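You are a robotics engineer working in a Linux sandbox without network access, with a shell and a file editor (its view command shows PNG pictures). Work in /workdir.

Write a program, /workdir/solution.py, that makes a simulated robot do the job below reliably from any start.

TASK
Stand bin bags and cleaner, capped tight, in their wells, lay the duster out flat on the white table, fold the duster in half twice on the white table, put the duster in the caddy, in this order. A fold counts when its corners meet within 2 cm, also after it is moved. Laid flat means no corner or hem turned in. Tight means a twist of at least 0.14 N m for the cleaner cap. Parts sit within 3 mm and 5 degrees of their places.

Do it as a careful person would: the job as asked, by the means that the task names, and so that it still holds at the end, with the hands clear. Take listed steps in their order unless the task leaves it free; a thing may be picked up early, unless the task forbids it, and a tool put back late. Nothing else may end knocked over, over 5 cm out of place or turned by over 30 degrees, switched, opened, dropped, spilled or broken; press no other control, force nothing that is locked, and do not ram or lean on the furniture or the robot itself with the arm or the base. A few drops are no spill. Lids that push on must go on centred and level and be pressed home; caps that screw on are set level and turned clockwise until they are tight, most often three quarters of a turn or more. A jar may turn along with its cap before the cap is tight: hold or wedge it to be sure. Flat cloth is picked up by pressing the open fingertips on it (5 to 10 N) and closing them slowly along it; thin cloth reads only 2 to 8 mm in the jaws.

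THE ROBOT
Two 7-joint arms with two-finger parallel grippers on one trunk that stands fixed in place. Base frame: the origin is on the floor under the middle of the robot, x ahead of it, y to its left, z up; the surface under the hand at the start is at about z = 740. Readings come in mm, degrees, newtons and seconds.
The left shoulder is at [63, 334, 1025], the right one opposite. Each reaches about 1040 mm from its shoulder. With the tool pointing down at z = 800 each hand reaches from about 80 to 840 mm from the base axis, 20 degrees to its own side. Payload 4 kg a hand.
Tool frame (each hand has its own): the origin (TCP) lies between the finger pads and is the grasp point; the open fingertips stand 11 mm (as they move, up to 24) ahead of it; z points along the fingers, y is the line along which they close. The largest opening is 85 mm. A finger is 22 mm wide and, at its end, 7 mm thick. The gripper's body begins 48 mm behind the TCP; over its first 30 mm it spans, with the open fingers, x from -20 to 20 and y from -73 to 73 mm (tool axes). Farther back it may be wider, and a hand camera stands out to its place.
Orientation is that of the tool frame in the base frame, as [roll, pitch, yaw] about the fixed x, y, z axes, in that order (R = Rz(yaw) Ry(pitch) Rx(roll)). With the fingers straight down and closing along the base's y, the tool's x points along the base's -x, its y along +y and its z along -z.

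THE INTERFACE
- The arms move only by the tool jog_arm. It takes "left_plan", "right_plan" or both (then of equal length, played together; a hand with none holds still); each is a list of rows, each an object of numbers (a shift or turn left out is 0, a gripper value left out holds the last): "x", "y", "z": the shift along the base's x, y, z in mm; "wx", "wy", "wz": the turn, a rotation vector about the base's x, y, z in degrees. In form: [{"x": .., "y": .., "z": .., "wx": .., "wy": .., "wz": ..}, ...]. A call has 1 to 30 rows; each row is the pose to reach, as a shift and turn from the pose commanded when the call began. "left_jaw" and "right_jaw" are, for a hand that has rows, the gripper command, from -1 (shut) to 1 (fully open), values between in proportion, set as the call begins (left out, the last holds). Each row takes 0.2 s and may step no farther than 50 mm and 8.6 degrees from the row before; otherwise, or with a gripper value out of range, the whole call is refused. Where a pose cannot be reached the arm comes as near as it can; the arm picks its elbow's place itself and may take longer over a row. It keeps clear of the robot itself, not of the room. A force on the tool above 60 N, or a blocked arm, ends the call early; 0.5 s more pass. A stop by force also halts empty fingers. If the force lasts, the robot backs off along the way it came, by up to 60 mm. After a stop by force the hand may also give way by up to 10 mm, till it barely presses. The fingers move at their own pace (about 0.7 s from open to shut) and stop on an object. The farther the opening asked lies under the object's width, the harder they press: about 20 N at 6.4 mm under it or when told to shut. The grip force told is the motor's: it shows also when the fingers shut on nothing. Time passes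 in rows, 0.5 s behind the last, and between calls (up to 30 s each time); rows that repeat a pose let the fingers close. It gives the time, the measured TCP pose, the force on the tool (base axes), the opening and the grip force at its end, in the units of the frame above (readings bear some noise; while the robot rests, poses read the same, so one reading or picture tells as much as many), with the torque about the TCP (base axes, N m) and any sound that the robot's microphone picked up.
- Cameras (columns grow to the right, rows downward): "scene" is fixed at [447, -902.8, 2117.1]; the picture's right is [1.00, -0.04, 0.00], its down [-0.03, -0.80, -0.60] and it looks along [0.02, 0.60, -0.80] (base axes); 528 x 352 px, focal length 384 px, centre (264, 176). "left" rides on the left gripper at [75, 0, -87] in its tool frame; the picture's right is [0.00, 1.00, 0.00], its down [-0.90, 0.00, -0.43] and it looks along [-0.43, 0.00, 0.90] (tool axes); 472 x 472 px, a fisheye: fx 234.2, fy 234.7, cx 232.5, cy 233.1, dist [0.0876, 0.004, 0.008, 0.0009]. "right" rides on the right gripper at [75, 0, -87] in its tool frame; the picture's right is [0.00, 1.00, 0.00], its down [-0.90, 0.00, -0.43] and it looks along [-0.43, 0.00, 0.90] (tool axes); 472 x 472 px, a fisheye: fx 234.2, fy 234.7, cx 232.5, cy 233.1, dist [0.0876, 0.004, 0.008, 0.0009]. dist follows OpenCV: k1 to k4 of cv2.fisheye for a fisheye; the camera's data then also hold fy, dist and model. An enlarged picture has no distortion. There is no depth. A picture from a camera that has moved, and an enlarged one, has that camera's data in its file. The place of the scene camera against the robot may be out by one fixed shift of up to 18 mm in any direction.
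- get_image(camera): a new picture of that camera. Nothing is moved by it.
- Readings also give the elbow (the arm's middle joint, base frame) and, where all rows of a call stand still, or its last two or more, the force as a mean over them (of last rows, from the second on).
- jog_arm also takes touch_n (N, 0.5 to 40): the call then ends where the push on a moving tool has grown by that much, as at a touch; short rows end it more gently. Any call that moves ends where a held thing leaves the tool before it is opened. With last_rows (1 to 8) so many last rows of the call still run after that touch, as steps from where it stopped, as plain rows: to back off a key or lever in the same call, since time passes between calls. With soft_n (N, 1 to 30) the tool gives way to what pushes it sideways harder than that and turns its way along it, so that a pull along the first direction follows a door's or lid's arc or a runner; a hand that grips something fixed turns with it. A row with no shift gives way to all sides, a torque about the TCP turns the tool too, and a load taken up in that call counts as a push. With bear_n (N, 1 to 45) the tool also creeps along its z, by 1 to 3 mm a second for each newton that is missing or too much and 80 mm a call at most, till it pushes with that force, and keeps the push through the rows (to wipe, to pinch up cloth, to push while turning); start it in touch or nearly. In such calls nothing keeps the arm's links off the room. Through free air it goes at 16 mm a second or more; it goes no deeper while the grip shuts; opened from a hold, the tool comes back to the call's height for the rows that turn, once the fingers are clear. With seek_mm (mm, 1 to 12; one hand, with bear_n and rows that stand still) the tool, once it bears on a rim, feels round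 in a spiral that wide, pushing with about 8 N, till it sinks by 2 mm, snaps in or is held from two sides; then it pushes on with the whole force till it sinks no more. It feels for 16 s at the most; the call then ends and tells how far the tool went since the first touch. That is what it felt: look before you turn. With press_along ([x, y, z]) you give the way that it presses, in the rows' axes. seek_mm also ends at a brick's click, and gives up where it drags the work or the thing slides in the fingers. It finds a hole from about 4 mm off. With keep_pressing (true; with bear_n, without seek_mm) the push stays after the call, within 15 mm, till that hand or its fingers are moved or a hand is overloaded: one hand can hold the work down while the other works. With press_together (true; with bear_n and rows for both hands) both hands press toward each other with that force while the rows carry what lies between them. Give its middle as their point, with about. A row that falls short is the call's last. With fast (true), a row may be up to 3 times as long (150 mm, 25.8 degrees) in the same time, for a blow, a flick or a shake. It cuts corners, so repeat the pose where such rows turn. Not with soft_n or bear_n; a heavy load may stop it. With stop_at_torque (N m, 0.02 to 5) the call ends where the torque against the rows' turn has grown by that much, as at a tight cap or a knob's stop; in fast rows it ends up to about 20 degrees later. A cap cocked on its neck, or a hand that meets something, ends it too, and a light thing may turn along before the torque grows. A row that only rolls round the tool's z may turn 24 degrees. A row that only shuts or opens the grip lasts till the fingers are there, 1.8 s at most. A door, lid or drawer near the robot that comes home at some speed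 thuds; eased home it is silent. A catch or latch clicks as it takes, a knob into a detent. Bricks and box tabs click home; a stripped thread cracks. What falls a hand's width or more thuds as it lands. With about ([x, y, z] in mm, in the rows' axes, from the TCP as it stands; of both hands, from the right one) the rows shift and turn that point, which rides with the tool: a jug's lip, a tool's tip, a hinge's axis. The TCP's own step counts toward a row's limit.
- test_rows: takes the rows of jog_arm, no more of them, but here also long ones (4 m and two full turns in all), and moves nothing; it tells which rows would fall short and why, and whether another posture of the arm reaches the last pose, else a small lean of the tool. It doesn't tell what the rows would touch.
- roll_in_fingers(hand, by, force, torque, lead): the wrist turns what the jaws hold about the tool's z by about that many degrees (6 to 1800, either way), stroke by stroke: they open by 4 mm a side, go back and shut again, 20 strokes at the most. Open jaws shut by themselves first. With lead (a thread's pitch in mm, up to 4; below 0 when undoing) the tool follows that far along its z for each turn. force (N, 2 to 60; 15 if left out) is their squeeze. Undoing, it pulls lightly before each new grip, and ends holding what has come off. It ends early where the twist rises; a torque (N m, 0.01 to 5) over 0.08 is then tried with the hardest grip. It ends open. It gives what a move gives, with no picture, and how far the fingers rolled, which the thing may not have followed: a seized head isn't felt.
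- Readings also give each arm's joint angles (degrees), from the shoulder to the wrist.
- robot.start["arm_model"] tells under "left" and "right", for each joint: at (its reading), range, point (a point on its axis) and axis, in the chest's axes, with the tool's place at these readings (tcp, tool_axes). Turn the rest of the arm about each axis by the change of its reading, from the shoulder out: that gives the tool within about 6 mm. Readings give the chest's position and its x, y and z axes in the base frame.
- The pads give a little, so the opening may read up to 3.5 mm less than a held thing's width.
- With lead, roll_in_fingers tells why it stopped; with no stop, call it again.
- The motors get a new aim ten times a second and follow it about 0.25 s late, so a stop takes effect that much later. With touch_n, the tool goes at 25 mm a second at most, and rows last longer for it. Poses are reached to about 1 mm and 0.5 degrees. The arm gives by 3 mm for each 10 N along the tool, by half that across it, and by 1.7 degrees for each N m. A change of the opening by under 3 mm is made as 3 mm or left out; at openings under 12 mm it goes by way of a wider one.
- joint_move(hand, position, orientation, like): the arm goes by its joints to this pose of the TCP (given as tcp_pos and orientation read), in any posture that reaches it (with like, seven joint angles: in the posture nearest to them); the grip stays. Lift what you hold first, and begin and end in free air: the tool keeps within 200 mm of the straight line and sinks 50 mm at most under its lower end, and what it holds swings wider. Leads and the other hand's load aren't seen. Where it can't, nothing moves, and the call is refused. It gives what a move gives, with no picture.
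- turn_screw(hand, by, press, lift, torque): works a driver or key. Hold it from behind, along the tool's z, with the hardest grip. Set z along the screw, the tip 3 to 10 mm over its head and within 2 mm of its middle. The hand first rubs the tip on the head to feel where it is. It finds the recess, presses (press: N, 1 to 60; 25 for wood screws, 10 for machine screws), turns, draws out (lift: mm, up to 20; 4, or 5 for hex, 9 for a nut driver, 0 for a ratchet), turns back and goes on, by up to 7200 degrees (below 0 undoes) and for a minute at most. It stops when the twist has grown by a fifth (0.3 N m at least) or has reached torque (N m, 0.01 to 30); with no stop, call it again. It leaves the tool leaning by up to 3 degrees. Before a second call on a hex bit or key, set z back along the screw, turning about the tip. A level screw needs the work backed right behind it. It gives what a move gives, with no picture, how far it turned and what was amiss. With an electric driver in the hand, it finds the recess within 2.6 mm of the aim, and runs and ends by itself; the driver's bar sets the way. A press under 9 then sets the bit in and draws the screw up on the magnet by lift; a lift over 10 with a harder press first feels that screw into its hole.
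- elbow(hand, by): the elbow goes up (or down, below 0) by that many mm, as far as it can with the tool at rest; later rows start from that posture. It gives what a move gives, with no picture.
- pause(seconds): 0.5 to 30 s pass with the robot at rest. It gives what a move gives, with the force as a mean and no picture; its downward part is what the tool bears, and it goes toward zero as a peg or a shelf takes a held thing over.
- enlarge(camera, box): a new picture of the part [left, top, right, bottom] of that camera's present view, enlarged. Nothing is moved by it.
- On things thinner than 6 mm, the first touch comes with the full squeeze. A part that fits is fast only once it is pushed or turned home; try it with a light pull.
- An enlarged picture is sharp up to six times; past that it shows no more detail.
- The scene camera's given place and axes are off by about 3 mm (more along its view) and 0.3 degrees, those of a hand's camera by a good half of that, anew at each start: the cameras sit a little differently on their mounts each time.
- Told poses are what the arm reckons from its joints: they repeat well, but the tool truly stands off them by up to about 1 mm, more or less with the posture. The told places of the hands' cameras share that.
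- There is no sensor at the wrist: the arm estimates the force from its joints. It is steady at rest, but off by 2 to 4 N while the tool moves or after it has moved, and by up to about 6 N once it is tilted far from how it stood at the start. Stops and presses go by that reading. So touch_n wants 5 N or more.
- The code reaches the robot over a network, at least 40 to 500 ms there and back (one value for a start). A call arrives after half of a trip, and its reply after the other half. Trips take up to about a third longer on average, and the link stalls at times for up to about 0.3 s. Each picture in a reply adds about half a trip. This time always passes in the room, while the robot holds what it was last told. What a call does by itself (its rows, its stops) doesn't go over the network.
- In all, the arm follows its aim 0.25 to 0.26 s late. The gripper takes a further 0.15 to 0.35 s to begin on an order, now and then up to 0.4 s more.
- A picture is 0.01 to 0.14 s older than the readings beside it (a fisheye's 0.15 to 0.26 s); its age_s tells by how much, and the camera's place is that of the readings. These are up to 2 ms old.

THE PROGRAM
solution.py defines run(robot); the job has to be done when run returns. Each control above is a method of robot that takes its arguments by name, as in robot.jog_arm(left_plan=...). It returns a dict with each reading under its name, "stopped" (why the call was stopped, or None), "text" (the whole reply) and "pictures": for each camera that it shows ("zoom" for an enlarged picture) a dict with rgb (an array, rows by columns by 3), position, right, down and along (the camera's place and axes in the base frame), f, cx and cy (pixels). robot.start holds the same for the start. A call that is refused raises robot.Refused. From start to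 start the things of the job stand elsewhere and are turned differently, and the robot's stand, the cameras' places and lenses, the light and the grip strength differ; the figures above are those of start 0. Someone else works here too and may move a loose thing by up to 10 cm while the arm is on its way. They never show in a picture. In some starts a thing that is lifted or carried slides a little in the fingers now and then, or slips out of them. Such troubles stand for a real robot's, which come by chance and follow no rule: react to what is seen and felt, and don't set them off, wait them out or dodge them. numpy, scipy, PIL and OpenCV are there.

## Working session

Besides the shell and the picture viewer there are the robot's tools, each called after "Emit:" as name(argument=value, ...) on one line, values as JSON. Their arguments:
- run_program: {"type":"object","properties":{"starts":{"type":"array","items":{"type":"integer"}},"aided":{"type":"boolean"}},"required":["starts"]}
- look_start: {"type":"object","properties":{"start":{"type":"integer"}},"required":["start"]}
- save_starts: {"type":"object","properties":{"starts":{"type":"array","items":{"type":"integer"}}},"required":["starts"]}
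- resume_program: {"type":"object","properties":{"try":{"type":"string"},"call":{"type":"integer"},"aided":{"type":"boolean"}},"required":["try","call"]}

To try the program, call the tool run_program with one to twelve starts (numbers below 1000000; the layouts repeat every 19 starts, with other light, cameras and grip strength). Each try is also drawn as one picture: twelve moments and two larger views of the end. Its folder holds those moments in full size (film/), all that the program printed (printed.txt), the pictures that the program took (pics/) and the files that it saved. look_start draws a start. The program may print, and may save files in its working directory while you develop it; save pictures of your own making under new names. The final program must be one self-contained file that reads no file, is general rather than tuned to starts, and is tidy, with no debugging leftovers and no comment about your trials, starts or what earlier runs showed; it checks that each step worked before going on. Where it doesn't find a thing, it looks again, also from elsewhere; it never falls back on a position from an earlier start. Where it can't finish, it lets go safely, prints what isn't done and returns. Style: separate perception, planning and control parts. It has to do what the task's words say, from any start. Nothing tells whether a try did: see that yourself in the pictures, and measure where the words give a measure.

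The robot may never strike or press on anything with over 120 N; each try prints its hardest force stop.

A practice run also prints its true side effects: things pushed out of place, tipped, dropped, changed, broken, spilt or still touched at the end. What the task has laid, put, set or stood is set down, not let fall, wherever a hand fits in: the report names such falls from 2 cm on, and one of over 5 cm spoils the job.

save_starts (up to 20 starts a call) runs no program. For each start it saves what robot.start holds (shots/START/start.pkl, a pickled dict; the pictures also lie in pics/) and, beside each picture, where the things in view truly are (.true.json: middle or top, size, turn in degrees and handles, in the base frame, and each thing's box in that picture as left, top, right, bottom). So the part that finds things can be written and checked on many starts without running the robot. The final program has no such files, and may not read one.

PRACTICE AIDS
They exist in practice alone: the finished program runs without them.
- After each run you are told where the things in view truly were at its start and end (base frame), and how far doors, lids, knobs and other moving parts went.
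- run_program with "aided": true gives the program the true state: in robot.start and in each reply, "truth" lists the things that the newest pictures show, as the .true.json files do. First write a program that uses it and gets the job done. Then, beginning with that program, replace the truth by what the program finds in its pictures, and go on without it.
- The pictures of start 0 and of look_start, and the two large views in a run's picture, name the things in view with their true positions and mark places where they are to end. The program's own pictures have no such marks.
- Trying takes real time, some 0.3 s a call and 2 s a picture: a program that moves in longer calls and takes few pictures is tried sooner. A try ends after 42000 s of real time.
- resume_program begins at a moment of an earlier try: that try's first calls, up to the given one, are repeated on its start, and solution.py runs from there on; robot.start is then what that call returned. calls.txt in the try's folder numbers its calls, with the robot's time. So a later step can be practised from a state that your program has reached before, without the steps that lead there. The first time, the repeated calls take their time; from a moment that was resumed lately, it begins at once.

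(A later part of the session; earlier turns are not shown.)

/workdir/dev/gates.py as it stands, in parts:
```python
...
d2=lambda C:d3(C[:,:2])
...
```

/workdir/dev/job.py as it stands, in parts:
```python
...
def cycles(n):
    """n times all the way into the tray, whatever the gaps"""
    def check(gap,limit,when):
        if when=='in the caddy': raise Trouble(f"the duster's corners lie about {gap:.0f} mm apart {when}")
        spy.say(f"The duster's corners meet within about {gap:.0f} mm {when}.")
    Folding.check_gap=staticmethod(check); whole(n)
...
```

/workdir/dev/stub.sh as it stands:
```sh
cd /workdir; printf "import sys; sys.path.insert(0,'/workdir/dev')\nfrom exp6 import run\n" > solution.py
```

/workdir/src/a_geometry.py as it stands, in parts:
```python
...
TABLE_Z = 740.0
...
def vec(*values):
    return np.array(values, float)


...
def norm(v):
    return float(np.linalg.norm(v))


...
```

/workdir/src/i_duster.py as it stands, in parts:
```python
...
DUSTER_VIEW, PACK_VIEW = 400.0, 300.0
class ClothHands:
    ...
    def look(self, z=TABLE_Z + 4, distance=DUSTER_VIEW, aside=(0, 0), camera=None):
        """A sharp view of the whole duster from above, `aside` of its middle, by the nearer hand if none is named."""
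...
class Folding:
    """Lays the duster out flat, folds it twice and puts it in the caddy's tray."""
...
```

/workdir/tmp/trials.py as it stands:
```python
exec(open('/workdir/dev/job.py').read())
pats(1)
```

```bash
cd /workdir && python3 - <<'E'
import pickle,numpy as np,collections
rows=pickle.load(open('tmp/heights.pkl','rb'))
d3=lambda C:max(np.linalg.norm(a-b) for a in C for b in C)
G=collections.defaultdict(list)
for r in rows:
    if int(r['run'][:3])>=86: G[tuple(r['ids'])].append(r)
np.set_printoptions(precision=1,suppress=True,linewidth=200)
for k,R in sorted(G.items()):
    F=[[s[1] for s in r['st'] if s[0]=='four'] for r in R]; F=[f for f in F if f]
    T=[[s[1] for s in r['st'] if s[0]=='tray'] for r in R]; T=[t[0] for t in T if t]
    print(k,'n',len(R))
    print('  table 3D',sorted(round(min(map(d3,f))) for f in F)); print('  table 2D',sorted(round(min(d3(c[:,:2]) for c in f)) for f in F))
    print('  tray 3D',sorted(round(d3(t)) for t in T)); print('  tray 2D',sorted(round(d3(t[:,:2])) for t in T))
    for name,A in (('table',[f[0] for f in F]),('tray',T)):
        if len(A)>2:
            A=np.array(A); A=A[:,1:]-A[:,:1]; print('  ',name,'mean',A.mean(0).round(1).tolist(),'sd',A.std(0).round(1).tolist())
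E
```

```text
(0, 1, 2, 3) n 25
  table 3D [19, 19, 21, 21, 21, 22, 22, 23, 23, 23, 23, 23, 23, 23, 24, 24, 24, 25, 25, 26, 26, 26, 28, 29]
  table 2D [11, 13, 13, 14, 15, 16, 16, 16, 16, 17, 17, 17, 18, 18, 18, 18, 18, 19, 19, 19, 20, 20, 22, 25]
  tray 3D [18, 19, 20, 22, 22, 22, 23, 23, 23, 24, 24, 25, 25, 25, 26, 26]
  tray 2D [14, 14, 18, 19, 19, 19, 19, 19, 20, 20, 20, 20, 20, 21, 22, 23]
   table mean [[0.9, -5.5, 6.7], [-1.7, -12.1, 16.9], [2.8, 2.2, 21.2]] sd [[5.1, 2.3, 2.5], [5.4, 4.1, 3.6], [5.3, 8.1, 3.2]]
   tray mean [[-1.8, 5.8, 6.1], [2.2, 9.7, 16.1], [-4.8, -7.4, 19.0]] sd [[5.9, 1.8, 3.7], [7.3, 2.2, 3.5], [6.2, 4.4, 2.8]]
(0, 3, 2, 1) n 2
  table 3D [19, 19]
  table 2D [12, 13]
  tray 3D [20, 20]
  tray 2D [15, 17]
(1, 0, 3, 2) n 5
  table 3D [25, 26, 27, 27, 28]
  table 2D [7, 9, 10, 10, 16]
  tray 3D [24, 28, 28, 34, 36]
  tray 2D [11, 14, 15, 15, 17]
   table mean [[4.8, -6.4, 7.8], [2.8, -7.4, 17.0], [1.4, -0.4, 28.6]] sd [[2.8, 1.9, 3.2], [1.2, 3.6, 4.3], [3.6, 2.2, 1.9]]
   tray mean [[-2.2, 9.2, 10.4], [1.2, 8.6, 20.0], [0.8, -2.8, 29.0]] sd [[4.2, 3.1, 5.6], [4.2, 4.3, 3.9], [5.3, 3.0, 4.4]]
(1, 2, 3, 0) n 17
  table 3D [20, 20, 21, 21, 22, 22, 22, 23, 23, 23, 24, 25, 27, 27, 39]
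  table 2D [10, 11, 11, 11, 12, 12, 13, 14, 14, 14, 15, 16, 17, 22, 29]
  tray 3D [18, 19, 21, 21, 23, 23, 24, 24, 25, 27, 27, 39]
  tray 2D [13, 13, 13, 14, 14, 15, 16, 16, 16, 16, 17, 19]
   table mean [[0.3, -10.4, 3.2], [0.5, -13.7, 13.2], [-2.9, -11.0, 20.3]] sd [[2.0, 1.7, 0.8], [2.7, 5.5, 2.3], [3.3, 5.4, 3.1]]
   tray mean [[2.0, 11.9, 2.6], [-2.2, 10.6, 14.8], [-3.0, 1.9, 22.2]] sd [[3.0, 2.1, 1.0], [4.3, 3.8, 3.8], [4.9, 4.1, 5.3]]
(2, 1, 0, 3) n 5
  table 3D [24, 24, 24, 29, 30]
  table 2D [10, 14, 15, 15, 18]
  tray 3D [22, 26, 38]
  tray 2D [13, 14, 19]
   table mean [[5.6, -5.6, 6.4], [2.6, -12.4, 16.0], [2.8, 0.2, 24.0]] sd [[3.2, 2.9, 1.9], [2.8, 3.8, 2.6], [6.7, 7.4, 2.8]]
   tray mean [[-4.7, 8.0, 5.7], [-5.3, 10.3, 20.3], [-8.0, -4.3, 26.3]] sd [[0.9, 1.6, 1.7], [1.7, 3.1, 4.0], [5.4, 2.1, 6.2]]
(2, 3, 0, 1) n 37
  table 3D [19, 23, 23, 23, 23, 24, 24, 24, 25, 26, 26, 26, 26, 27, 28, 28, 29, 29, 29, 29, 30, 30, 30, 32, 32, 32, 32, 33, 34, 34, 34, 35, 37, 37, 38, 39, 39]
  table 2D [11, 11, 12, 13, 13, 13, 14, 14, 14, 14, 15, 15, 15, 16, 16, 16, 16, 17, 17, 17, 18, 18, 18, 19, 19, 20, 22, 22, 22, 22, 23, 24, 24, 25, 26, 27, 28]
  tray 3D [19, 19, 20, 23, 24, 25, 25, 27, 27, 28, 28, 28, 29, 29, 29, 30, 30, 31, 31, 31, 33, 34, 35, 38]
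  tray 2D [11, 12, 13, 14, 15, 15, 15, 16, 16, 17, 18, 18, 18, 18, 18, 18, 19, 20, 21, 21, 21, 22, 23, 23]
   table mean [[1.4, -5.2, 5.1], [-3.2, -14.1, 15.4], [-0.2, -2.4, 27.9]] sd [[4.5, 3.1, 1.6], [5.5, 5.9, 3.7], [4.7, 9.2, 5.1]]
   tray mean [[-1.0, 5.9, 5.3], [4.8, 10.8, 18.2], [0.3, -3.2, 26.2]] sd [[5.1, 3.0, 1.9], [5.9, 5.4, 3.9], [5.6, 6.8, 4.8]]
(3, 0, 1, 2) n 27
  table 3D [14, 16, 18, 18, 18, 18, 18, 18, 18, 18, 19, 19, 19, 19, 19, 20, 20, 21, 21, 21, 22, 22, 24, 27, 27, 31]
  table 2D [8, 9, 9, 9, 9, 10, 10, 10, 10, 11, 11, 11, 11, 11, 12, 12, 12, 12, 13, 13, 14, 14, 14, 21, 22, 26]
  tray 3D [18, 18, 19, 19, 19, 19, 19, 20, 20, 20, 20, 21, 21, 21, 21, 22, 23, 23, 23, 25, 26, 27, 27]
  tray 2D [11, 12, 13, 13, 13, 14, 14, 14, 15, 15, 15, 16, 16, 16, 17, 18, 18, 19, 20, 20, 21, 22, 24]
   table mean [[2.2, -8.6, 4.7], [0.7, -9.7, 11.7], [-0.7, -5.7, 18.0]] sd [[3.2, 2.8, 1.3], [4.2, 6.0, 2.3], [4.8, 6.7, 2.0]]
   tray mean [[-2.0, 11.7, 5.5], [-3.1, 6.1, 12.3], [-4.4, -2.0, 18.0]] sd [[4.4, 3.6, 1.7], [6.2, 4.5, 2.4], [5.7, 5.3, 2.0]]
(3, 2, 1, 0) n 1
  table 3D [26]
  table 2D [15]
  tray 3D [32]
  tray 2D [16]
```

```bash
cd /workdir && python3 dev/trays.py 092 091 | tail -60
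```

```text
01  8.7  -3,  8   2, 17  -4,  5 |  -3,  9   2, 19  -4,  8 |   1,  8   6, 14  -3,  6 |   3,  5   9, 12   0,  0 |   4, 10  11, 14   2,  1 z 5 13 16 22 d1 -4 7
01  8.7  -1, 10  -7, 10  -6,  6 |  -3, 13  -8, 14  -5, 12 |   2, 12  -5, 13  -3,  9 |   0, 13  -5,  8  -4,  1 |  -2, 12  -8, 10  -9,  1 z 3 5 14 22 d1 3 9
01  8.4 -14,  4 -13, 15 -15, -2 | -16,  6 -12, 20 -17,  3 | -15,  7 -11, 17 -17,  3 | -16,  5 -10, 12 -15, -6 | -12,  4  -6, 13 -11, -7 z 3 4 18 21 d1 -7 10
02  8.6  -8,  3  -4, 15  -6, -2 | -13,  7  -6, 20  -9,  5 | -10,  8   2, 17  -8,  4 |  -8,  4   4, 13  -3, -3 |  -8,  7   0, 14  -4, -3 z 3 6 19 26 d1 -10 10
02  8.6  -6,  7  -9, 15  -2,  7 | -10, 15 -12, 24  -6, 17 |  -8, 14  -4, 22  -3, 14 |  -5, 11   0, 15   3,  5 |  -4, 10  -3, 12  -1, -2 z 3 8 21 24 d1 -6 16
02  8.6  -3,  8   0, 15   1,  5 |  -3, 11  -1, 19   0, 11 |   0, 10   8, 16   2,  8 |  -1,  6   4,  9   2, -1 |   1,  9   2, 11  -3, -4 z 3 9 19 35 d1 -1 10
03  9.3   0, 11  -1, 15   2,  9 |   1, 12   0, 19   3, 14 |   2, 10   7, 14   5,  9 |   0,  9   5,  8   4,  1 |  -1, 12   2, 11   0,  2 z 4 10 19 24 d1 0 10
03  8.7   8,  9   7, 15   5,  8 |   8, 10   7, 18   5, 16 |  11,  8  14, 14   7, 11 |   8, 11  16, 16  13,  5 |   6,  7  13, 13   9,  0 z 18 21 34 47 d1 -5 11
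03  9.3  -2, 10   1, 17   2,  8 |  -3, 12   1, 20   1, 14 |   0, 10   6, 16   5,  9 |   0,  6   4, 10   7, -3 |  -4,  6  -1,  8   0, -4 z 4 14 26 34 d1 -1 11
04  9.5 -13,  1 -12, 11 -12, -9 | -15, 10 -15, 20 -16,  2 | -12, 11 -13, 18 -16,  2 | -13,  4  -9,  9 -15, -9 | -14,  3 -12,  9 -16,-11 z 18 25 35 32 d1 -5 8
04  9.5  -4, 10  -4, 11   0,  8 |  -5, 13  -6, 16  -2, 14 |  -4, 12   1, 14   2, 11 |  -5,  9  -1,  9   1,  6 |  -8,  7  -6,  5  -5,  0 z 4 11 17 22 d1 1 9
04  9.5  -5,  7  -2,  9  -6, -3 |  -7, 11  -3, 15  -7,  5 |  -5, 11   0, 12  -6,  4 |  -5,  8   1, 10  -6, -1 |  -6,  9  -3,  8 -11, -5 z 5 10 19 22 d1 5 10
05  9.1   4,  8   0, 14  -2,  8 |  -3, 15  -5, 23  -5, 20 |   0, 13   2, 20  -1, 16 |   0, 11   3, 17   3,  0 |   6, 10   5, 14  -1,  3 z 3 7 17 32 d1 -5 12
05 10.1  -6, 16 -10,  9  -8,  9 | -13, 28 -17, 24 -13, 23 |  -7, 27 -14, 22  -9, 20 | -10, 22 -14, 14  -9, 12 |   1, 15  -6,  1  -4, -2 z 3 8 13 20 d1 -8 21
05  9.4  -5,  8  -1, 12  -5, -1 |  -9, 15  -7, 20  -7,  9 |  -5, 13   1, 17  -6,  7 |  -6,  8   0, 11  -4, -5 |  -2,  9   5, 10  -1, -4 z 3 10 15 22 d1 -6 11
06  9.6   6,  7   8, 20   5, 12 |   4,  8   8, 21   4, 16 |  10,  7  16, 16   8, 12 |   7,  8  16, 18   9,  8 |   7,  5  12, 13   5,  3 z 3 8 28 31 d1 -2 12
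06  8.8   0,  8   4, 14  -4, -2 |  -3, 15   0, 24  -7, 10 |   1, 13   4, 19  -5,  7 |   4, 12   9, 16   0, -1 |   3,  9  10, 14  -1, -6 z 3 6 17 22 d1 -3 15
06  9.1   3, 11   0, 12  -1, 12 |   1, 15  -3, 19  -2, 20 |   5, 13  -1, 15   1, 15 |   2, 14   0, 12   1, 10 |   1, 14  -2, 12  -3,  8 z 3 5 13 20 d1 2 9
07  8.6  -7,  9  -5, 13  -8, -3 | -11, 19  -6, 26 -12, 10 |  -7, 18  -5, 21 -10,  8 |  -8, 12  -1, 14  -7, -3 |  -7,  8  -5,  8 -10,-10 z 6 10 29 28 d1 -3 17
07  8.6  -7,  6 -10,  4 -10, -2 |  -8,  6 -10,  6  -9,  2 |  -5,  6  -9,  5  -9,  0 |  -5,  4 -10,  1  -9, -8 |  -4,  8  -9,  2 -10, -7 z 3 8 13 19 d1 -2 10
07  9.7  -3, 14  -7, 14  -1, 10 |  -2, 23  -7, 28  -2, 25 |   4, 19  -2, 23   3, 19 |   2, 17   4, 13   7,  7 |   8, 15   1, 13   3,  6 z 3 5 20 26 d1 2 15
08  8.7  -2, 11  -5, 11  -3,  9 |  -2, 15  -6, 17  -3, 14 |   1, 13  -3, 14  -1, 10 |   0, 11  -4, 10  -1,  6 |  -2, 14  -7,  9  -7,  3 z 3 8 12 19 d1 3 10
08  8.4  -4, 10  -6, 11  -2,  8 |  -3, 17  -8, 22  -3, 19 |   0, 15  -4, 19   0, 15 |   0, 15  -5, 15   0, 11 |  -5, 12  -8, 11  -4,  6 z 3 7 12 20 d1 1 7
08  8.7   3,  6   6, 14  -1,  0 |   1, 10   4, 19  -3,  6 |   7,  7   6, 14  -1,  3 |   7,  7  12, 11   4, -5 |   5,  6  11, 10   1, -7 z 8 11 22 26 d1 -5 15
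09  9.1  -1,  9   0, 18   2, 11 |   0, 11  -1, 24   2, 18 |   4, 10   7, 21   5, 14 |   2, 13   6, 19   6, 12 |   1, 10   0, 16  -3,  5 z 3 6 18 29 d1 6 11
09  9.9  -6,  6  -6, 13  -6,  3 |  -3,  9 -12, 29 -10, 19 |  -1,  8  -7, 27  -6, 16 |   2,  6   0, 18   3,  2 |   0,  8   5, 12   3, -3 z 3 8 13 23 d1 -2 16
10  8.8  -6,  1  -5, 16  -6,  0 |  -7,  2  -5, 18  -6,  5 |  -7,  2   0, 14  -5,  4 |  -5,  1   1, 11  -2, -4 |  -6,  1   1, 10  -3, -5 z 14 20 37 40 d1 -4 7
10  8.5  -2,  5   2, 12   0,  7 |  -2,  6   3, 15   2, 12 |  -1,  5   8, 12   5,  8 |   1,  3   6,  8   2,  1 |  -3,  5   0,  7  -4, -3 z 12 21 35 40 d1 1 10
10  8.8   3,  6  13, 20  11,  8 |   1,  8  15, 24   9, 18 |   7,  7  18, 17  12, 12 |   6,  7  19, 15  13, -1 |   3,  5  16, 14   9,  0 z 3 7 22 36 d1 2 11
11  9.9  -2,  5  12, 22   7, 11 |  -3,  8  13, 25   5, 19 |   0,  6  14, 17   8, 13 |   1,  5  19, 14   9,  0 |  -1,  4  15, 11   4, -3 z 3 9 28 33 d1 1 12
11 10.4  -2, 14  -2, 17   0, 14 |  -7, 21  -4, 27  -2, 25 |  -3, 18   4, 21   2, 19 |   1, 11   6, 11   7,  8 |   5, 13   6, 12   5,  6 z 3 7 21 26 d1 -1 10
11 10.4  -4, 11   2, 17   3, 10 |  -5, 12   0, 19   2, 13 |  -1, 10   6, 14   7,  8 |  -3,  6   5,  9   5,  0 |  -4, 10   3, 10   3, -2 z 3 9 16 22 d1 1 12
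19  9.2   0,  8   2, 14  -1, 10 |   0, 14   3, 21  -1, 18 |   5, 12   6, 18   2, 14 |   6,  5  12, 11   6,  4 |   1,  4   6,  9  -3, -2 z 3 9 18 21 d1 7 18
19  9.2  -1, 14  -6, 12   1,  8 |   4, 14  -4, 16   3, 13 |   6, 11  -1, 13   6,  9 |   3, 14  -1,  9   5,  4 |   4, 14  -1,  9   1,  0 z 3 3 13 21 d1 2 10
20  9.2  -7,  4  -5,  9  -4, -5 |  -6, 10  -5, 14  -3,  2 |  -4,  9   0, 12  -2,  1 |  -2,  2   2,  4   2, -9 |  -3,  8   2,  9  -2,-10 z 4 13 18 23 d1 -1 13
21  9.2  -1, 12   0,  7   4,  4 |  -2, 14  -1, 11   4,  8 |   1, 13   3,  8   4,  4 |   0, 11   3,  4   6, -1 |   2, 12  -2,  2   1, -4 z 3 6 17 23 d1 0 10
22  9.3 -11,  3  -6,  3  -3,-11 | -11,  5  -7,  5  -5, -3 | -12,  3  -5,  3  -6, -4 | -10,  1  -1, -2   0,-18 |  -9,  4  -2, -2  -5,-16 z 3 7 25 34 d1 -2 14
23  9.5  -1,  9   4,  3  -2, -2 |  -1, 10   2,  6  -4,  3 |   1,  9   4,  3  -3,  0 |  -1,  8   3,  0  -4, -5 |  -2, 10   2, -3  -5,-10 z 4 10 16 20 d1 -3 12
23 10.0   6,  6   6,  7   8, -5 |   5,  8   5, 10   5,  2 |   7,  5  11,  7   5, -1 |   7,  6  11,  3   8,-15 |   5,  4   5,  3  -2,-12 z 6 12 28 35 d1 1 12
23  9.5  -4,  9  -2,  7  -3, -4 |  -3, 16   0, 15  -2,  6 |   2, 14   6, 13  -1,  3 |   1, 11   4,  9   0, -9 |  -2,  7   6,  5   0,-12 z 4 12 17 26 d1 -4 17
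24  9.0   1,  9   0, 15   1,  8 |  -1, 12  -2, 19  -1, 12 |   4, 11   2, 16   2,  9 |   3,  8   1, 11   1,  2 |   3, 12   3, 13   2,  2 z 4 12 18 23 d1 -5 8
25  9.7  -5,  8  -7, 10  -7,  1 |  -8, 10  -8, 13  -8,  9 |  -5, 10  -3, 12  -6,  7 |  -5,  7  -2,  5  -1, -6 |  -6,  6  -7,  6  -9, -7 z 3 7 20 26 d1 -2 11
29 10.1   5, 16   0,  9   4,  9 |   4, 18   2, 16   5, 16 |   7, 16   3, 11   8, 12 |   4, 17   6,  6  10,  7 |   8, 21   8,  7  11,  5 z 3 12 22 27 d1 -7 8
35  9.1  -2, 10  -3,  6   0,  1 |  -3, 16  -3, 16   0, 12 |   0, 15   3, 14   2,  9 |  -2, 14   1,  9   2,  4 |  -2, 14  -3,  3  -5, -5 z 3 9 19 25 d1 3 12
37  9.2  -5,  4  -1,  7  -3, -7 |  -5,  6   0, 11  -3,  1 |  -4,  4  -1,  7  -3, -2 |  -3,  2   2,  5  -1,-13 |  -4,  5   0,  6  -5,-11 z 3 8 19 25 d1 -1 11
half [[-0.5, 1.3], [-0.4, 2.2], [-0.2, 2.2]] [[1.4, 2.2], [1.1, 2.6], [1.0, 2.5]]
clamp [[-0.8, 2.6], [-0.7, 3.8], [-0.9, 5.6]] [[1.5, 1.3], [1.4, 1.6], [1.4, 1.5]]
carry [[3.2, -1.4], [4.4, -3.4], [2.2, -3.2]] [[1.6, 1.1], [2.4, 1.5], [1.5, 1.5]]
open [[-0.3, -2.1], [1.1, -4.7], [1.9, -8.6]] [[1.9, 2.6], [2.6, 2.6], [2.6, 3.4]]
slip [[-0.1, 0.2], [-1.6, -1.3], [-3.2, -2.6]] [[3.0, 2.8], [3.3, 3.0], [3.3, 3.3]]
up [[0.0, 0.0], [0.0, 0.0], [0.0, 0.0]] [[0.1, 0.0], [0.0, 0.0], [0.0, 0.1]]
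```

```bash
cd /workdir && cat > dev/policy.py <<'E'
import sys,io,contextlib
sys.argv=['x',sys.argv[1]]
with contextlib.redirect_stdout(io.StringIO()): exec(open('dev/gates.py').read())
R=[r for r in rows if 'first' in r['est']]
print(len(R),'attempts',sum(bool(r['four']) for r in R),sum('caddy' in r['est'] for r in R))
rng=np.random.default_rng(0)
def sim(name,first,second,caddy,s3,c3,N=14,runs=4000):
    out=[]
    for _ in range(runs):
        latch=False
        for k in range(N):
            r=R[rng.integers(len(R))]; e=r['est']; last=k==N-1
            while last and 'caddy' not in e: r=R[rng.integers(len(R))]; e=r['est']
            if not last and e['first']>first(k): continue
            if 'second' not in e: continue
            F=r['four']; latch|=d3(F[0])<=20
            h=F[0][3,2]-743+rng.normal(0,1.3)
            if not last and (e['second']>second(k) or math.hypot(e['second'],h-5)>s3(k)): continue
            if 'caddy' not in e: continue
            latch|=min(map(d3,F))<=20
            T=r['tray'][0]; h=T[3,2]-747+rng.normal(0,1.3)
            if last or (e['caddy']<=caddy(k) and math.hypot(e['caddy'],h-5)<=c3(k)): break
        out.append((k+1,last,d2(T)<=20,d3(T)<=20,d3(T)<=20 and latch,d3(T)<=25,d3(T)<=32))
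    print(f'{name:28s}','attempts %.1f last %.3f xy %.3f 3D %.2f 3D+table %.2f 3D<=25 %.2f 3D<=32 %.2f'%tuple(np.mean(out,0)))
lim=lambda N:lambda k:20-min((N-1-k)/2,4)
L=lim(14); no=lambda k:99
sim('now',lambda k:L(k)-3,lambda k:19,L,no,no)
sim('first 16',lambda k:16,lambda k:19,L,no,no)
for N in (14,20):
  L=lim(N)
  for a,b in ((19,0.5),(20,0.5),(20,1),(22,0.5),(24,0.5)):
    sim(f'N{N} c3={a}+{b}k',lambda k:16,lambda k:19,L,lambda k:a+3+b*k,lambda k:a+b*k,N)
  for a,n in ((19,6),(20,6),(19,10),(20,10)):
    sim(f'N{N} c3={a} for {n}',lambda k:16,lambda k:19,L,lambda k:a+3 if k<n else 99,lambda k:a if k<n else 99,N)
E
python3 dev/policy.py 88
```

```text
100 attempts 99 70
now                          attempts 3.9 last 0.007 xy 0.955 3D 0.35 3D+table 0.25 3D<=25 0.64 3D<=32 0.92
first 16                     attempts 3.2 last 0.002 xy 0.935 3D 0.33 3D+table 0.26 3D<=25 0.66 3D<=32 0.93
N14 c3=19+0.5k               attempts 6.3 last 0.057 xy 0.979 3D 0.53 3D+table 0.45 3D<=25 0.95 3D<=32 0.99
N14 c3=20+0.5k               attempts 5.7 last 0.041 xy 0.979 3D 0.51 3D+table 0.42 3D<=25 0.94 3D<=32 0.99
N14 c3=20+1k                 attempts 5.2 last 0.017 xy 0.974 3D 0.47 3D+table 0.39 3D<=25 0.90 3D<=32 1.00
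N14 c3=22+0.5k               attempts 4.7 last 0.020 xy 0.967 3D 0.45 3D+table 0.37 3D<=25 0.91 3D<=32 1.00
N14 c3=24+0.5k               attempts 4.3 last 0.014 xy 0.959 3D 0.44 3D+table 0.34 3D<=25 0.87 3D<=32 1.00
N14 c3=19 for 6              attempts 6.1 last 0.013 xy 0.971 3D 0.51 3D+table 0.43 3D<=25 0.80 3D<=32 0.97
N14 c3=20 for 6              attempts 5.6 last 0.011 xy 0.968 3D 0.50 3D+table 0.41 3D<=25 0.84 3D<=32 0.97
N14 c3=19 for 10             attempts 6.9 last 0.051 xy 0.976 3D 0.59 3D+table 0.50 3D<=25 0.88 3D<=32 0.98
N14 c3=20 for 10             attempts 6.5 last 0.043 xy 0.985 3D 0.54 3D+table 0.46 3D<=25 0.90 3D<=32 0.99
N20 c3=19+0.5k               attempts 6.5 last 0.010 xy 0.982 3D 0.56 3D+table 0.48 3D<=25 0.96 3D<=32 1.00
N20 c3=20+0.5k               attempts 5.8 last 0.004 xy 0.985 3D 0.52 3D+table 0.44 3D<=25 0.95 3D<=32 1.00
N20 c3=20+1k                 attempts 5.3 last 0.002 xy 0.971 3D 0.49 3D+table 0.41 3D<=25 0.91 3D<=32 0.99
N20 c3=22+0.5k               attempts 4.8 last 0.002 xy 0.970 3D 0.47 3D+table 0.38 3D<=25 0.91 3D<=32 1.00
N20 c3=24+0.5k               attempts 4.4 last 0.002 xy 0.953 3D 0.44 3D+table 0.35 3D<=25 0.88 3D<=32 1.00
N20 c3=19 for 6              attempts 6.3 last 0.002 xy 0.963 3D 0.52 3D+table 0.44 3D<=25 0.83 3D<=32 0.97
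N20 c3=20 for 6              attempts 5.8 last 0.001 xy 0.974 3D 0.50 3D+table 0.42 3D<=25 0.86 3D<=32 0.97
N20 c3=19 for 10             attempts 7.3 last 0.003 xy 0.983 3D 0.60 3D+table 0.52 3D<=25 0.89 3D<=32 0.98
N20 c3=20 for 10             attempts 6.7 last 0.004 xy 0.985 3D 0.56 3D+table 0.48 3D<=25 0.91 3D<=32 0.98
```

```bash
cd /workdir && cp -r src tmp/src_097 && cat >> dev/job.py <<'E'
def stereo(n):
    insp=Folding.inspect
    def g(self,layers_,floor_z=TABLE_Z,corner=(0,0)):
        f=insp(self,layers_,floor_z,corner)
        if corner!=(0,0):
            calls=[spy.n]
            for aside in (vec(-55,-72),vec(-65,140),vec(125,-60)):
                self.hands.look(floor_z+16,PACK_VIEW,corner*aside); calls.append(spy.n)
            spy.say('STEREO',json.dumps(dict(calls=calls,corner=corner,ids=[int(i) for i in ids],floor=floor_z)))
        return f
    Folding.inspect=g; cycles(n)
E
printf "exec(open('/workdir/dev/job.py').read())\nstereo(3)\n" > tmp/trials.py && sh dev/stub.sh
```

```text
(no output)
```

Emit:
run_program(starts=[1500,1501,1502,1503,1504,1505,1506,1507,1508,1509,1510,1511], aided=true)

```text
start 1500: the program ran to its end; ended at 2790 s after 1463 calls; force stops 0; side effects: none; picture: runs/100_start1500/film.png
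truly, at the start (base frame, mm): cleaner bottle middle [392.0, -294.0, 810.0], turned 120.0 degrees; bin bag roll middle [402.0, -70.0, 800.0], turned -179.0 degrees; cleaner cap middle [363.0, -468.0, 750.0], turned -158.0 degrees; duster middle [605.0, 329.0, 758.0], its own corners [[485.0, 289.0, 763.0], [594.0, 242.0, 748.0], [757.0, 299.0, 753.0], [633.0, 481.0, 743.0]], 39% lying open; white table top [590.0, 40.0, 740.0], turned -90.0 degrees; caddy top [570.0, -230.0, 744.0], turned -90.0 degrees; caddy middle [570.0, -270.0, 762.0], turned -90.0 degrees
truly, at the end (base frame, mm): cleaner bottle middle [620.0, -382.0, 814.0], turned 180.0 degrees; bin bag roll middle [515.0, -383.0, 804.0], turned 62.0 degrees; cleaner cap middle [620.0, -382.0, 881.0], turned -11.0 degrees; duster middle [575.0, -234.0, 760.0], its own corners [[508.0, -179.0, 764.0], [503.0, -171.0, 771.0], [511.0, -163.0, 786.0], [505.0, -179.0, 789.0]], 27% lying open; white table top [590.0, 40.0, 740.0], turned -90.0 degrees; caddy top [570.0, -230.0, 744.0], turned -90.0 degrees; caddy middle [570.0, -270.0, 762.0], turned -90.0 degrees

start 1501: the program ran to its end; ended at 2554 s after 1467 calls; force stops 0; side effects: none; picture: runs/100_start1501/film.png
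truly, at the start (base frame, mm): cleaner bottle middle [416.0, -391.0, 810.0], turned 164.0 degrees; bin bag roll middle [462.0, -21.0, 800.0], turned -177.0 degrees; cleaner cap middle [428.0, -115.0, 750.0], turned 123.0 degrees; duster middle [631.0, 435.0, 761.0], its own corners [[515.0, 393.0, 761.0], [624.0, 345.0, 748.0], [640.0, 396.0, 794.0], [670.0, 582.0, 743.0]], 31% lying open; white table top [640.0, 90.0, 740.0], turned -90.0 degrees; caddy top [620.0, -180.0, 744.0], turned -90.0 degrees; caddy middle [620.0, -220.0, 762.0], turned -90.0 degrees
truly, at the end (base frame, mm): cleaner bottle middle [671.0, -332.0, 814.0], turned 26.0 degrees; bin bag roll middle [566.0, -333.0, 804.0], turned 49.0 degrees; cleaner cap middle [671.0, -332.0, 881.0], turned -40.0 degrees; duster middle [620.0, -185.0, 760.0], its own corners [[560.0, -116.0, 767.0], [564.0, -117.0, 747.0], [567.0, -105.0, 749.0], [563.0, -106.0, 765.0]], 26% lying open; white table top [640.0, 90.0, 740.0], turned -90.0 degrees; caddy top [620.0, -180.0, 744.0], turned -90.0 degrees; caddy middle [620.0, -220.0, 762.0], turned -90.0 degrees; rag middle [570.0, -679.0, 752.0], its own corners [[525.0, -614.0, 743.0], [520.0, -626.0, 749.0], [498.0, -631.0, 743.0], [512.0, -619.0, 758.0]], 31% lying open

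start 1502: the program ran to its end; ended at 2743 s after 1573 calls; force stops 0; side effects: none; picture: runs/100_start1502/film.png
truly, at the start (base frame, mm): cleaner bottle middle [336.0, -506.0, 810.0], turned 162.0 degrees; bin bag roll middle [316.0, -121.0, 800.0], turned 118.0 degrees; cleaner cap middle [328.0, -226.0, 750.0], turned -66.0 degrees; duster middle [457.0, 269.0, 761.0], its own corners [[342.0, 227.0, 769.0], [453.0, 182.0, 748.0], [472.0, 230.0, 788.0], [485.0, 421.0, 743.0]], 31% lying open; white table top [540.0, -60.0, 740.0], turned -90.0 degrees; caddy top [520.0, -330.0, 744.0], turned -90.0 degrees; caddy middle [520.0, -370.0, 762.0], turned -90.0 degrees
truly, at the end (base frame, mm): cleaner bottle middle [571.0, -482.0, 814.0], turned 40.0 degrees; bin bag roll middle [464.0, -483.0, 804.0], turned -17.0 degrees; cleaner cap middle [571.0, -482.0, 881.0], turned -117.0 degrees; duster middle [521.0, -332.0, 759.0], its own corners [[454.0, -267.0, 765.0], [462.0, -275.0, 747.0], [462.0, -261.0, 749.0], [454.0, -261.0, 760.0]], 26% lying open; white table top [540.0, -60.0, 740.0], turned -90.0 degrees; caddy top [520.0, -330.0, 744.0], turned -90.0 degrees; caddy middle [520.0, -370.0, 762.0], turned -90.0 degrees
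truly, parts that move: door lever turns from 0 (shut) to 40 (open) degrees: -0 at the start, -0 to -0 on the way, -0 at the end

start 1503: the program ran to its end; ended at 2836 s after 1628 calls; force stops 0; side effects: none; picture: runs/100_start1503/film.png
truly, at the start (base frame, mm): cleaner bottle middle [352.0, -329.0, 810.0], turned -67.0 degrees; bin bag roll middle [316.0, -453.0, 800.0], turned 58.0 degrees; cleaner cap middle [359.0, -180.0, 750.0], turned 40.0 degrees; duster middle [439.0, 295.0, 760.0], its own corners [[356.0, 382.0, 752.0], [387.0, 206.0, 746.0], [418.0, 232.0, 792.0], [533.0, 409.0, 743.0]], 34% lying open; white table top [540.0, 40.0, 740.0], turned -90.0 degrees; caddy top [520.0, -230.0, 744.0], turned -90.0 degrees; caddy middle [520.0, -270.0, 762.0], turned -90.0 degrees
truly, at the end (base frame, mm): cleaner bottle middle [570.0, -382.0, 814.0], turned 158.0 degrees; bin bag roll middle [464.0, -382.0, 804.0], turned -1.0 degrees; cleaner cap middle [570.0, -382.0, 881.0], turned -11.0 degrees; duster middle [522.0, -235.0, 759.0], its own corners [[456.0, -170.0, 764.0], [464.0, -173.0, 747.0], [463.0, -163.0, 751.0], [459.0, -158.0, 759.0]], 26% lying open; white table top [540.0, 40.0, 740.0], turned -90.0 degrees; caddy top [520.0, -230.0, 744.0], turned -90.0 degrees; caddy middle [520.0, -270.0, 762.0], turned -90.0 degrees; order thirteen bag middle [660.0, -700.0, 868.0], turned -87.0 degrees; rag middle [470.0, -729.0, 752.0], its own corners [[425.0, -664.0, 743.0], [420.0, -675.0, 749.0], [398.0, -680.0, 743.0], [412.0, -669.0, 758.0]], 31% lying open
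truly, parts that move: door lever turns from 0 (shut) to 40 (open) degrees: -0 at the start, -0 to -0 on the way, -0 at the end

start 1504: the program ran to its end; ended at 3180 s after 1486 calls; force stops 0; side effects: none; picture: runs/100_start1504/film.png
truly, at the start (base frame, mm): cleaner bottle middle [306.0, -490.0, 810.0], turned -30.0 degrees; bin bag roll middle [300.0, -104.0, 800.0], turned 133.0 degrees; cleaner cap middle [272.0, -233.0, 750.0], turned 137.0 degrees; duster middle [369.0, 335.0, 761.0], its own corners [[269.0, 266.0, 758.0], [385.0, 249.0, 749.0], [390.0, 304.0, 790.0], [366.0, 487.0, 743.0]], 32% lying open; white table top [490.0, 40.0, 740.0], turned -90.0 degrees; caddy top [470.0, -230.0, 744.0], turned -90.0 degrees; caddy middle [470.0, -270.0, 762.0], turned -90.0 degrees
truly, at the end (base frame, mm): cleaner bottle middle [521.0, -383.0, 814.0], turned -169.0 degrees; bin bag roll middle [416.0, -383.0, 804.0], turned -3.0 degrees; cleaner cap middle [521.0, -383.0, 881.0], turned 78.0 degrees; duster middle [470.0, 90.0, 747.0], its own corners [[337.0, -48.0, 753.0], [631.0, -25.0, 744.0], [551.0, 96.0, 743.0], [309.0, 174.0, 743.0]], 75% lying open; white table top [490.0, 40.0, 740.0], turned -90.0 degrees; caddy top [470.0, -230.0, 744.0], turned -90.0 degrees; caddy middle [471.0, -270.0, 762.0], turned -90.0 degrees; order thirteen bag middle [610.0, -700.0, 868.0], turned -87.0 degrees; rag middle [420.0, -729.0, 752.0], its own corners [[375.0, -664.0, 743.0], [370.0, -675.0, 749.0], [348.0, -680.0, 743.0], [362.0, -669.0, 758.0]], 31% lying open

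start 1505: the program ran to its end; ended at 2160 s after 1175 calls; force stops 0; side effects: none; picture: runs/100_start1505/film.png
truly, at the start (base frame, mm): cleaner bottle middle [441.0, -301.0, 810.0], turned -83.0 degrees; bin bag roll middle [455.0, -72.0, 800.0], turned -163.0 degrees; cleaner cap middle [479.0, -210.0, 750.0], turned 174.0 degrees; duster middle [691.0, 376.0, 760.0], its own corners [[586.0, 439.0, 751.0], [661.0, 276.0, 745.0], [685.0, 309.0, 791.0], [766.0, 504.0, 743.0]], 33% lying open; white table top [690.0, 40.0, 740.0], turned -90.0 degrees; caddy top [670.0, -230.0, 744.0], turned -90.0 degrees; caddy middle [670.0, -270.0, 762.0], turned -90.0 degrees
truly, at the end (base frame, mm): cleaner bottle middle [721.0, -382.0, 814.0], turned 156.0 degrees; bin bag roll middle [615.0, -383.0, 804.0], turned 77.0 degrees; cleaner cap middle [721.0, -382.0, 881.0], turned 105.0 degrees; duster middle [671.0, -233.0, 759.0], its own corners [[607.0, -154.0, 764.0], [610.0, -160.0, 750.0], [612.0, -168.0, 747.0], [604.0, -172.0, 777.0]], 26% lying open; white table top [690.0, 40.0, 740.0], turned -90.0 degrees; caddy top [670.0, -230.0, 744.0], turned -90.0 degrees; caddy middle [670.0, -270.0, 762.0], turned -90.0 degrees

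start 1506: the program ran to its end; ended at 2425 s after 1182 calls; force stops 0; side effects: none; picture: runs/100_start1506/film.png
truly, at the start (base frame, mm): cleaner bottle middle [438.0, -538.0, 810.0], turned -85.0 degrees; bin bag roll middle [459.0, -314.0, 800.0], turned -133.0 degrees; cleaner cap middle [410.0, -116.0, 750.0], turned -6.0 degrees; duster middle [589.0, 292.0, 761.0], its own corners [[483.0, 233.0, 760.0], [598.0, 205.0, 748.0], [610.0, 256.0, 786.0], [594.0, 445.0, 743.0]], 31% lying open; white table top [640.0, -60.0, 740.0], turned -90.0 degrees; caddy top [620.0, -330.0, 744.0], turned -90.0 degrees; caddy middle [620.0, -370.0, 762.0], turned -90.0 degrees
truly, at the end (base frame, mm): cleaner bottle middle [671.0, -482.0, 814.0], turned 169.0 degrees; bin bag roll middle [566.0, -482.0, 804.0], turned 137.0 degrees; cleaner cap middle [671.0, -482.0, 881.0], turned -56.0 degrees; duster middle [623.0, -331.0, 758.0], its own corners [[553.0, -259.0, 754.0], [556.0, -255.0, 762.0], [552.0, -267.0, 767.0], [558.0, -270.0, 747.0]], 27% lying open; white table top [640.0, -60.0, 740.0], turned -90.0 degrees; caddy top [620.0, -330.0, 744.0], turned -90.0 degrees; caddy middle [620.0, -370.0, 762.0], turned -90.0 degrees

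start 1507: the program ran to its end; ended at 2415 s after 1372 calls; force stops 0; side effects: none; picture: runs/100_start1507/film.png
truly, at the start (base frame, mm): cleaner bottle middle [465.0, -279.0, 810.0], turned -141.0 degrees; bin bag roll middle [503.0, -60.0, 800.0], turned 11.0 degrees; cleaner cap middle [614.0, -504.0, 750.0], turned 117.0 degrees; duster middle [602.0, 275.0, 761.0], its own corners [[485.0, 328.0, 746.0], [567.0, 188.0, 746.0], [575.0, 216.0, 805.0], [674.0, 410.0, 745.0]], 32% lying open; white table top [690.0, 40.0, 740.0], turned -90.0 degrees; caddy top [670.0, -230.0, 744.0], turned -90.0 degrees; caddy middle [670.0, -270.0, 762.0], turned -90.0 degrees
truly, at the end (base frame, mm): cleaner bottle middle [721.0, -382.0, 814.0], turned 99.0 degrees; bin bag roll middle [615.0, -382.0, 804.0], turned -109.0 degrees; cleaner cap middle [721.0, -382.0, 881.0], turned 129.0 degrees; duster middle [673.0, -236.0, 760.0], its own corners [[613.0, -158.0, 777.0], [602.0, -176.0, 776.0], [613.0, -162.0, 753.0], [605.0, -162.0, 762.0]], 27% lying open; white table top [690.0, 40.0, 740.0], turned -90.0 degrees; caddy top [670.0, -230.0, 744.0], turned -90.0 degrees; caddy middle [670.0, -270.0, 762.0], turned -90.0 degrees

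start 1508: the program ran to its end; ended at 2046 s after 1139 calls; force stops 0; side effects: none; picture: runs/100_start1508/film.png
truly, at the start (base frame, mm): cleaner bottle middle [335.0, -418.0, 810.0], turned -114.0 degrees; bin bag roll middle [322.0, -544.0, 800.0], turned -122.0 degrees; cleaner cap middle [288.0, -191.0, 750.0], turned 10.0 degrees; duster middle [534.0, 286.0, 759.0], its own corners [[409.0, 329.0, 746.0], [502.0, 195.0, 746.0], [526.0, 220.0, 791.0], [599.0, 426.0, 743.0]], 33% lying open; white table top [540.0, -60.0, 740.0], turned -90.0 degrees; caddy top [520.0, -330.0, 744.0], turned -90.0 degrees; rag middle [471.0, -829.0, 752.0], its own corners [[425.0, -764.0, 743.0], [420.0, -775.0, 749.0], [398.0, -780.0, 743.0], [413.0, -769.0, 758.0]], 31% lying open; order thirteen bag middle [660.0, -800.0, 868.0], turned -87.0 degrees; order fifteen bag middle [660.0, -925.0, 868.0], turned -85.0 degrees
truly, at the end (base frame, mm): cleaner bottle middle [570.0, -482.0, 814.0], turned 123.0 degrees; bin bag roll middle [466.0, -482.0, 804.0], turned -167.0 degrees; cleaner cap middle [570.0, -482.0, 881.0], turned -87.0 degrees; duster middle [527.0, -332.0, 759.0], its own corners [[464.0, -271.0, 747.0], [462.0, -266.0, 764.0], [457.0, -258.0, 755.0], [456.0, -262.0, 747.0]], 26% lying open; white table top [540.0, -60.0, 740.0], turned -90.0 degrees; caddy top [520.0, -330.0, 744.0], turned -90.0 degrees; caddy middle [520.0, -370.0, 762.0], turned -90.0 degrees

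start 1509: the program ran to its end; ended at 2985 s after 1573 calls; force stops 0; side effects: none; picture: runs/100_start1509/film.png
truly, at the start (base frame, mm): cleaner bottle middle [283.0, -24.0, 810.0], turned -94.0 degrees; bin bag roll middle [290.0, -178.0, 800.0], turned 156.0 degrees; cleaner cap middle [294.0, -351.0, 750.0], turned 98.0 degrees; duster middle [405.0, 339.0, 761.0], its own corners [[302.0, 273.0, 759.0], [417.0, 252.0, 749.0], [423.0, 303.0, 792.0], [407.0, 491.0, 743.0]], 31% lying open; white table top [490.0, 40.0, 740.0], turned -90.0 degrees; caddy top [470.0, -230.0, 744.0], turned -90.0 degrees; caddy middle [470.0, -270.0, 762.0], turned -90.0 degrees
truly, at the end (base frame, mm): cleaner bottle middle [520.0, -382.0, 814.0], turned 122.0 degrees; bin bag roll middle [415.0, -382.0, 804.0], turned 35.0 degrees; cleaner cap middle [520.0, -382.0, 881.0], turned 19.0 degrees; duster middle [475.0, -230.0, 760.0], its own corners [[407.0, -167.0, 747.0], [406.0, -162.0, 761.0], [409.0, -159.0, 776.0], [402.0, -175.0, 774.0]], 28% lying open; white table top [490.0, 40.0, 740.0], turned -90.0 degrees; caddy top [470.0, -230.0, 744.0], turned -90.0 degrees; caddy middle [470.0, -270.0, 762.0], turned -90.0 degrees; order thirteen bag middle [610.0, -700.0, 868.0], turned -87.0 degrees; rag middle [420.0, -729.0, 752.0], its own corners [[375.0, -664.0, 743.0], [370.0, -676.0, 749.0], [348.0, -681.0, 743.0], [362.0, -669.0, 758.0]], 31% lying open
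truly, parts that move: door lever turns from 0 (shut) to 40 (open) degrees: -0 at the start, -0 to -0 on the way, -0 at the end

start 1510: the program ran to its end; ended at 2301 s after 1303 calls; force stops 0; side effects: none; picture: runs/100_start1510/film.png
truly, at the start (base frame, mm): cleaner bottle middle [403.0, -579.0, 810.0], turned 79.0 degrees; bin bag roll middle [461.0, -120.0, 800.0], turned 59.0 degrees; cleaner cap middle [396.0, -468.0, 750.0], turned 100.0 degrees; duster middle [528.0, 334.0, 760.0], its own corners [[417.0, 393.0, 757.0], [498.0, 238.0, 746.0], [514.0, 267.0, 793.0], [601.0, 467.0, 743.0]], 33% lying open; white table top [590.0, -60.0, 740.0], turned -90.0 degrees; caddy top [570.0, -330.0, 744.0], turned -90.0 degrees; caddy middle [570.0, -370.0, 762.0], turned -90.0 degrees
truly, at the end (base frame, mm): cleaner bottle middle [621.0, -482.0, 814.0], turned -42.0 degrees; bin bag roll middle [516.0, -482.0, 804.0], turned -62.0 degrees; cleaner cap middle [621.0, -482.0, 881.0], turned 62.0 degrees; duster middle [566.0, -335.0, 761.0], its own corners [[498.0, -271.0, 747.0], [508.0, -272.0, 769.0], [515.0, -258.0, 761.0], [513.0, -262.0, 756.0]], 25% lying open; white table top [590.0, -60.0, 740.0], turned -90.0 degrees; caddy top [570.0, -330.0, 744.0], turned -90.0 degrees; caddy middle [570.0, -370.0, 762.0], turned -90.0 degrees

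start 1511: the program ran to its end; ended at 2529 s after 1180 calls; force stops 0; side effects: none; picture: runs/100_start1511/film.png
truly, at the start (base frame, mm): cleaner bottle middle [284.0, -452.0, 810.0], turned 132.0 degrees; bin bag roll middle [322.0, -329.0, 800.0], turned 83.0 degrees; cleaner cap middle [278.0, -383.0, 750.0], turned -91.0 degrees; duster middle [409.0, 298.0, 760.0], its own corners [[290.0, 342.0, 756.0], [389.0, 195.0, 745.0], [408.0, 231.0, 793.0], [471.0, 434.0, 743.0]], 33% lying open; white table top [490.0, -60.0, 740.0], turned -90.0 degrees; caddy top [470.0, -330.0, 744.0], turned -90.0 degrees; caddy middle [470.0, -370.0, 762.0], turned -90.0 degrees; order thirteen bag middle [610.0, -800.0, 868.0], turned -87.0 degrees; rag middle [421.0, -829.0, 752.0], its own corners [[375.0, -764.0, 743.0], [370.0, -775.0, 749.0], [348.0, -780.0, 743.0], [363.0, -769.0, 758.0]], 31% lying open
truly, at the end (base frame, mm): cleaner bottle middle [521.0, -483.0, 814.0], turned 11.0 degrees; bin bag roll middle [416.0, -481.0, 804.0], turned -8.0 degrees; cleaner cap middle [521.0, -483.0, 881.0], turned -112.0 degrees; duster middle [472.0, -331.0, 761.0], its own corners [[420.0, -263.0, 776.0], [418.0, -263.0, 747.0], [425.0, -253.0, 748.0], [415.0, -254.0, 770.0]], 26% lying open; white table top [490.0, -60.0, 740.0], turned -90.0 degrees; caddy top [470.0, -330.0, 744.0], turned -90.0 degrees; caddy middle [470.0, -370.0, 762.0], turned -90.0 degrees; door lever middle [822.0, 662.0, 1021.0], turned to -0.0 degrees (shut 0.0, open 40.0)
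truly, parts that move: door lever turns from 0 (shut) to 40 (open) degrees: -0 at the start, -0 to -0 on the way, -0 at the end
```

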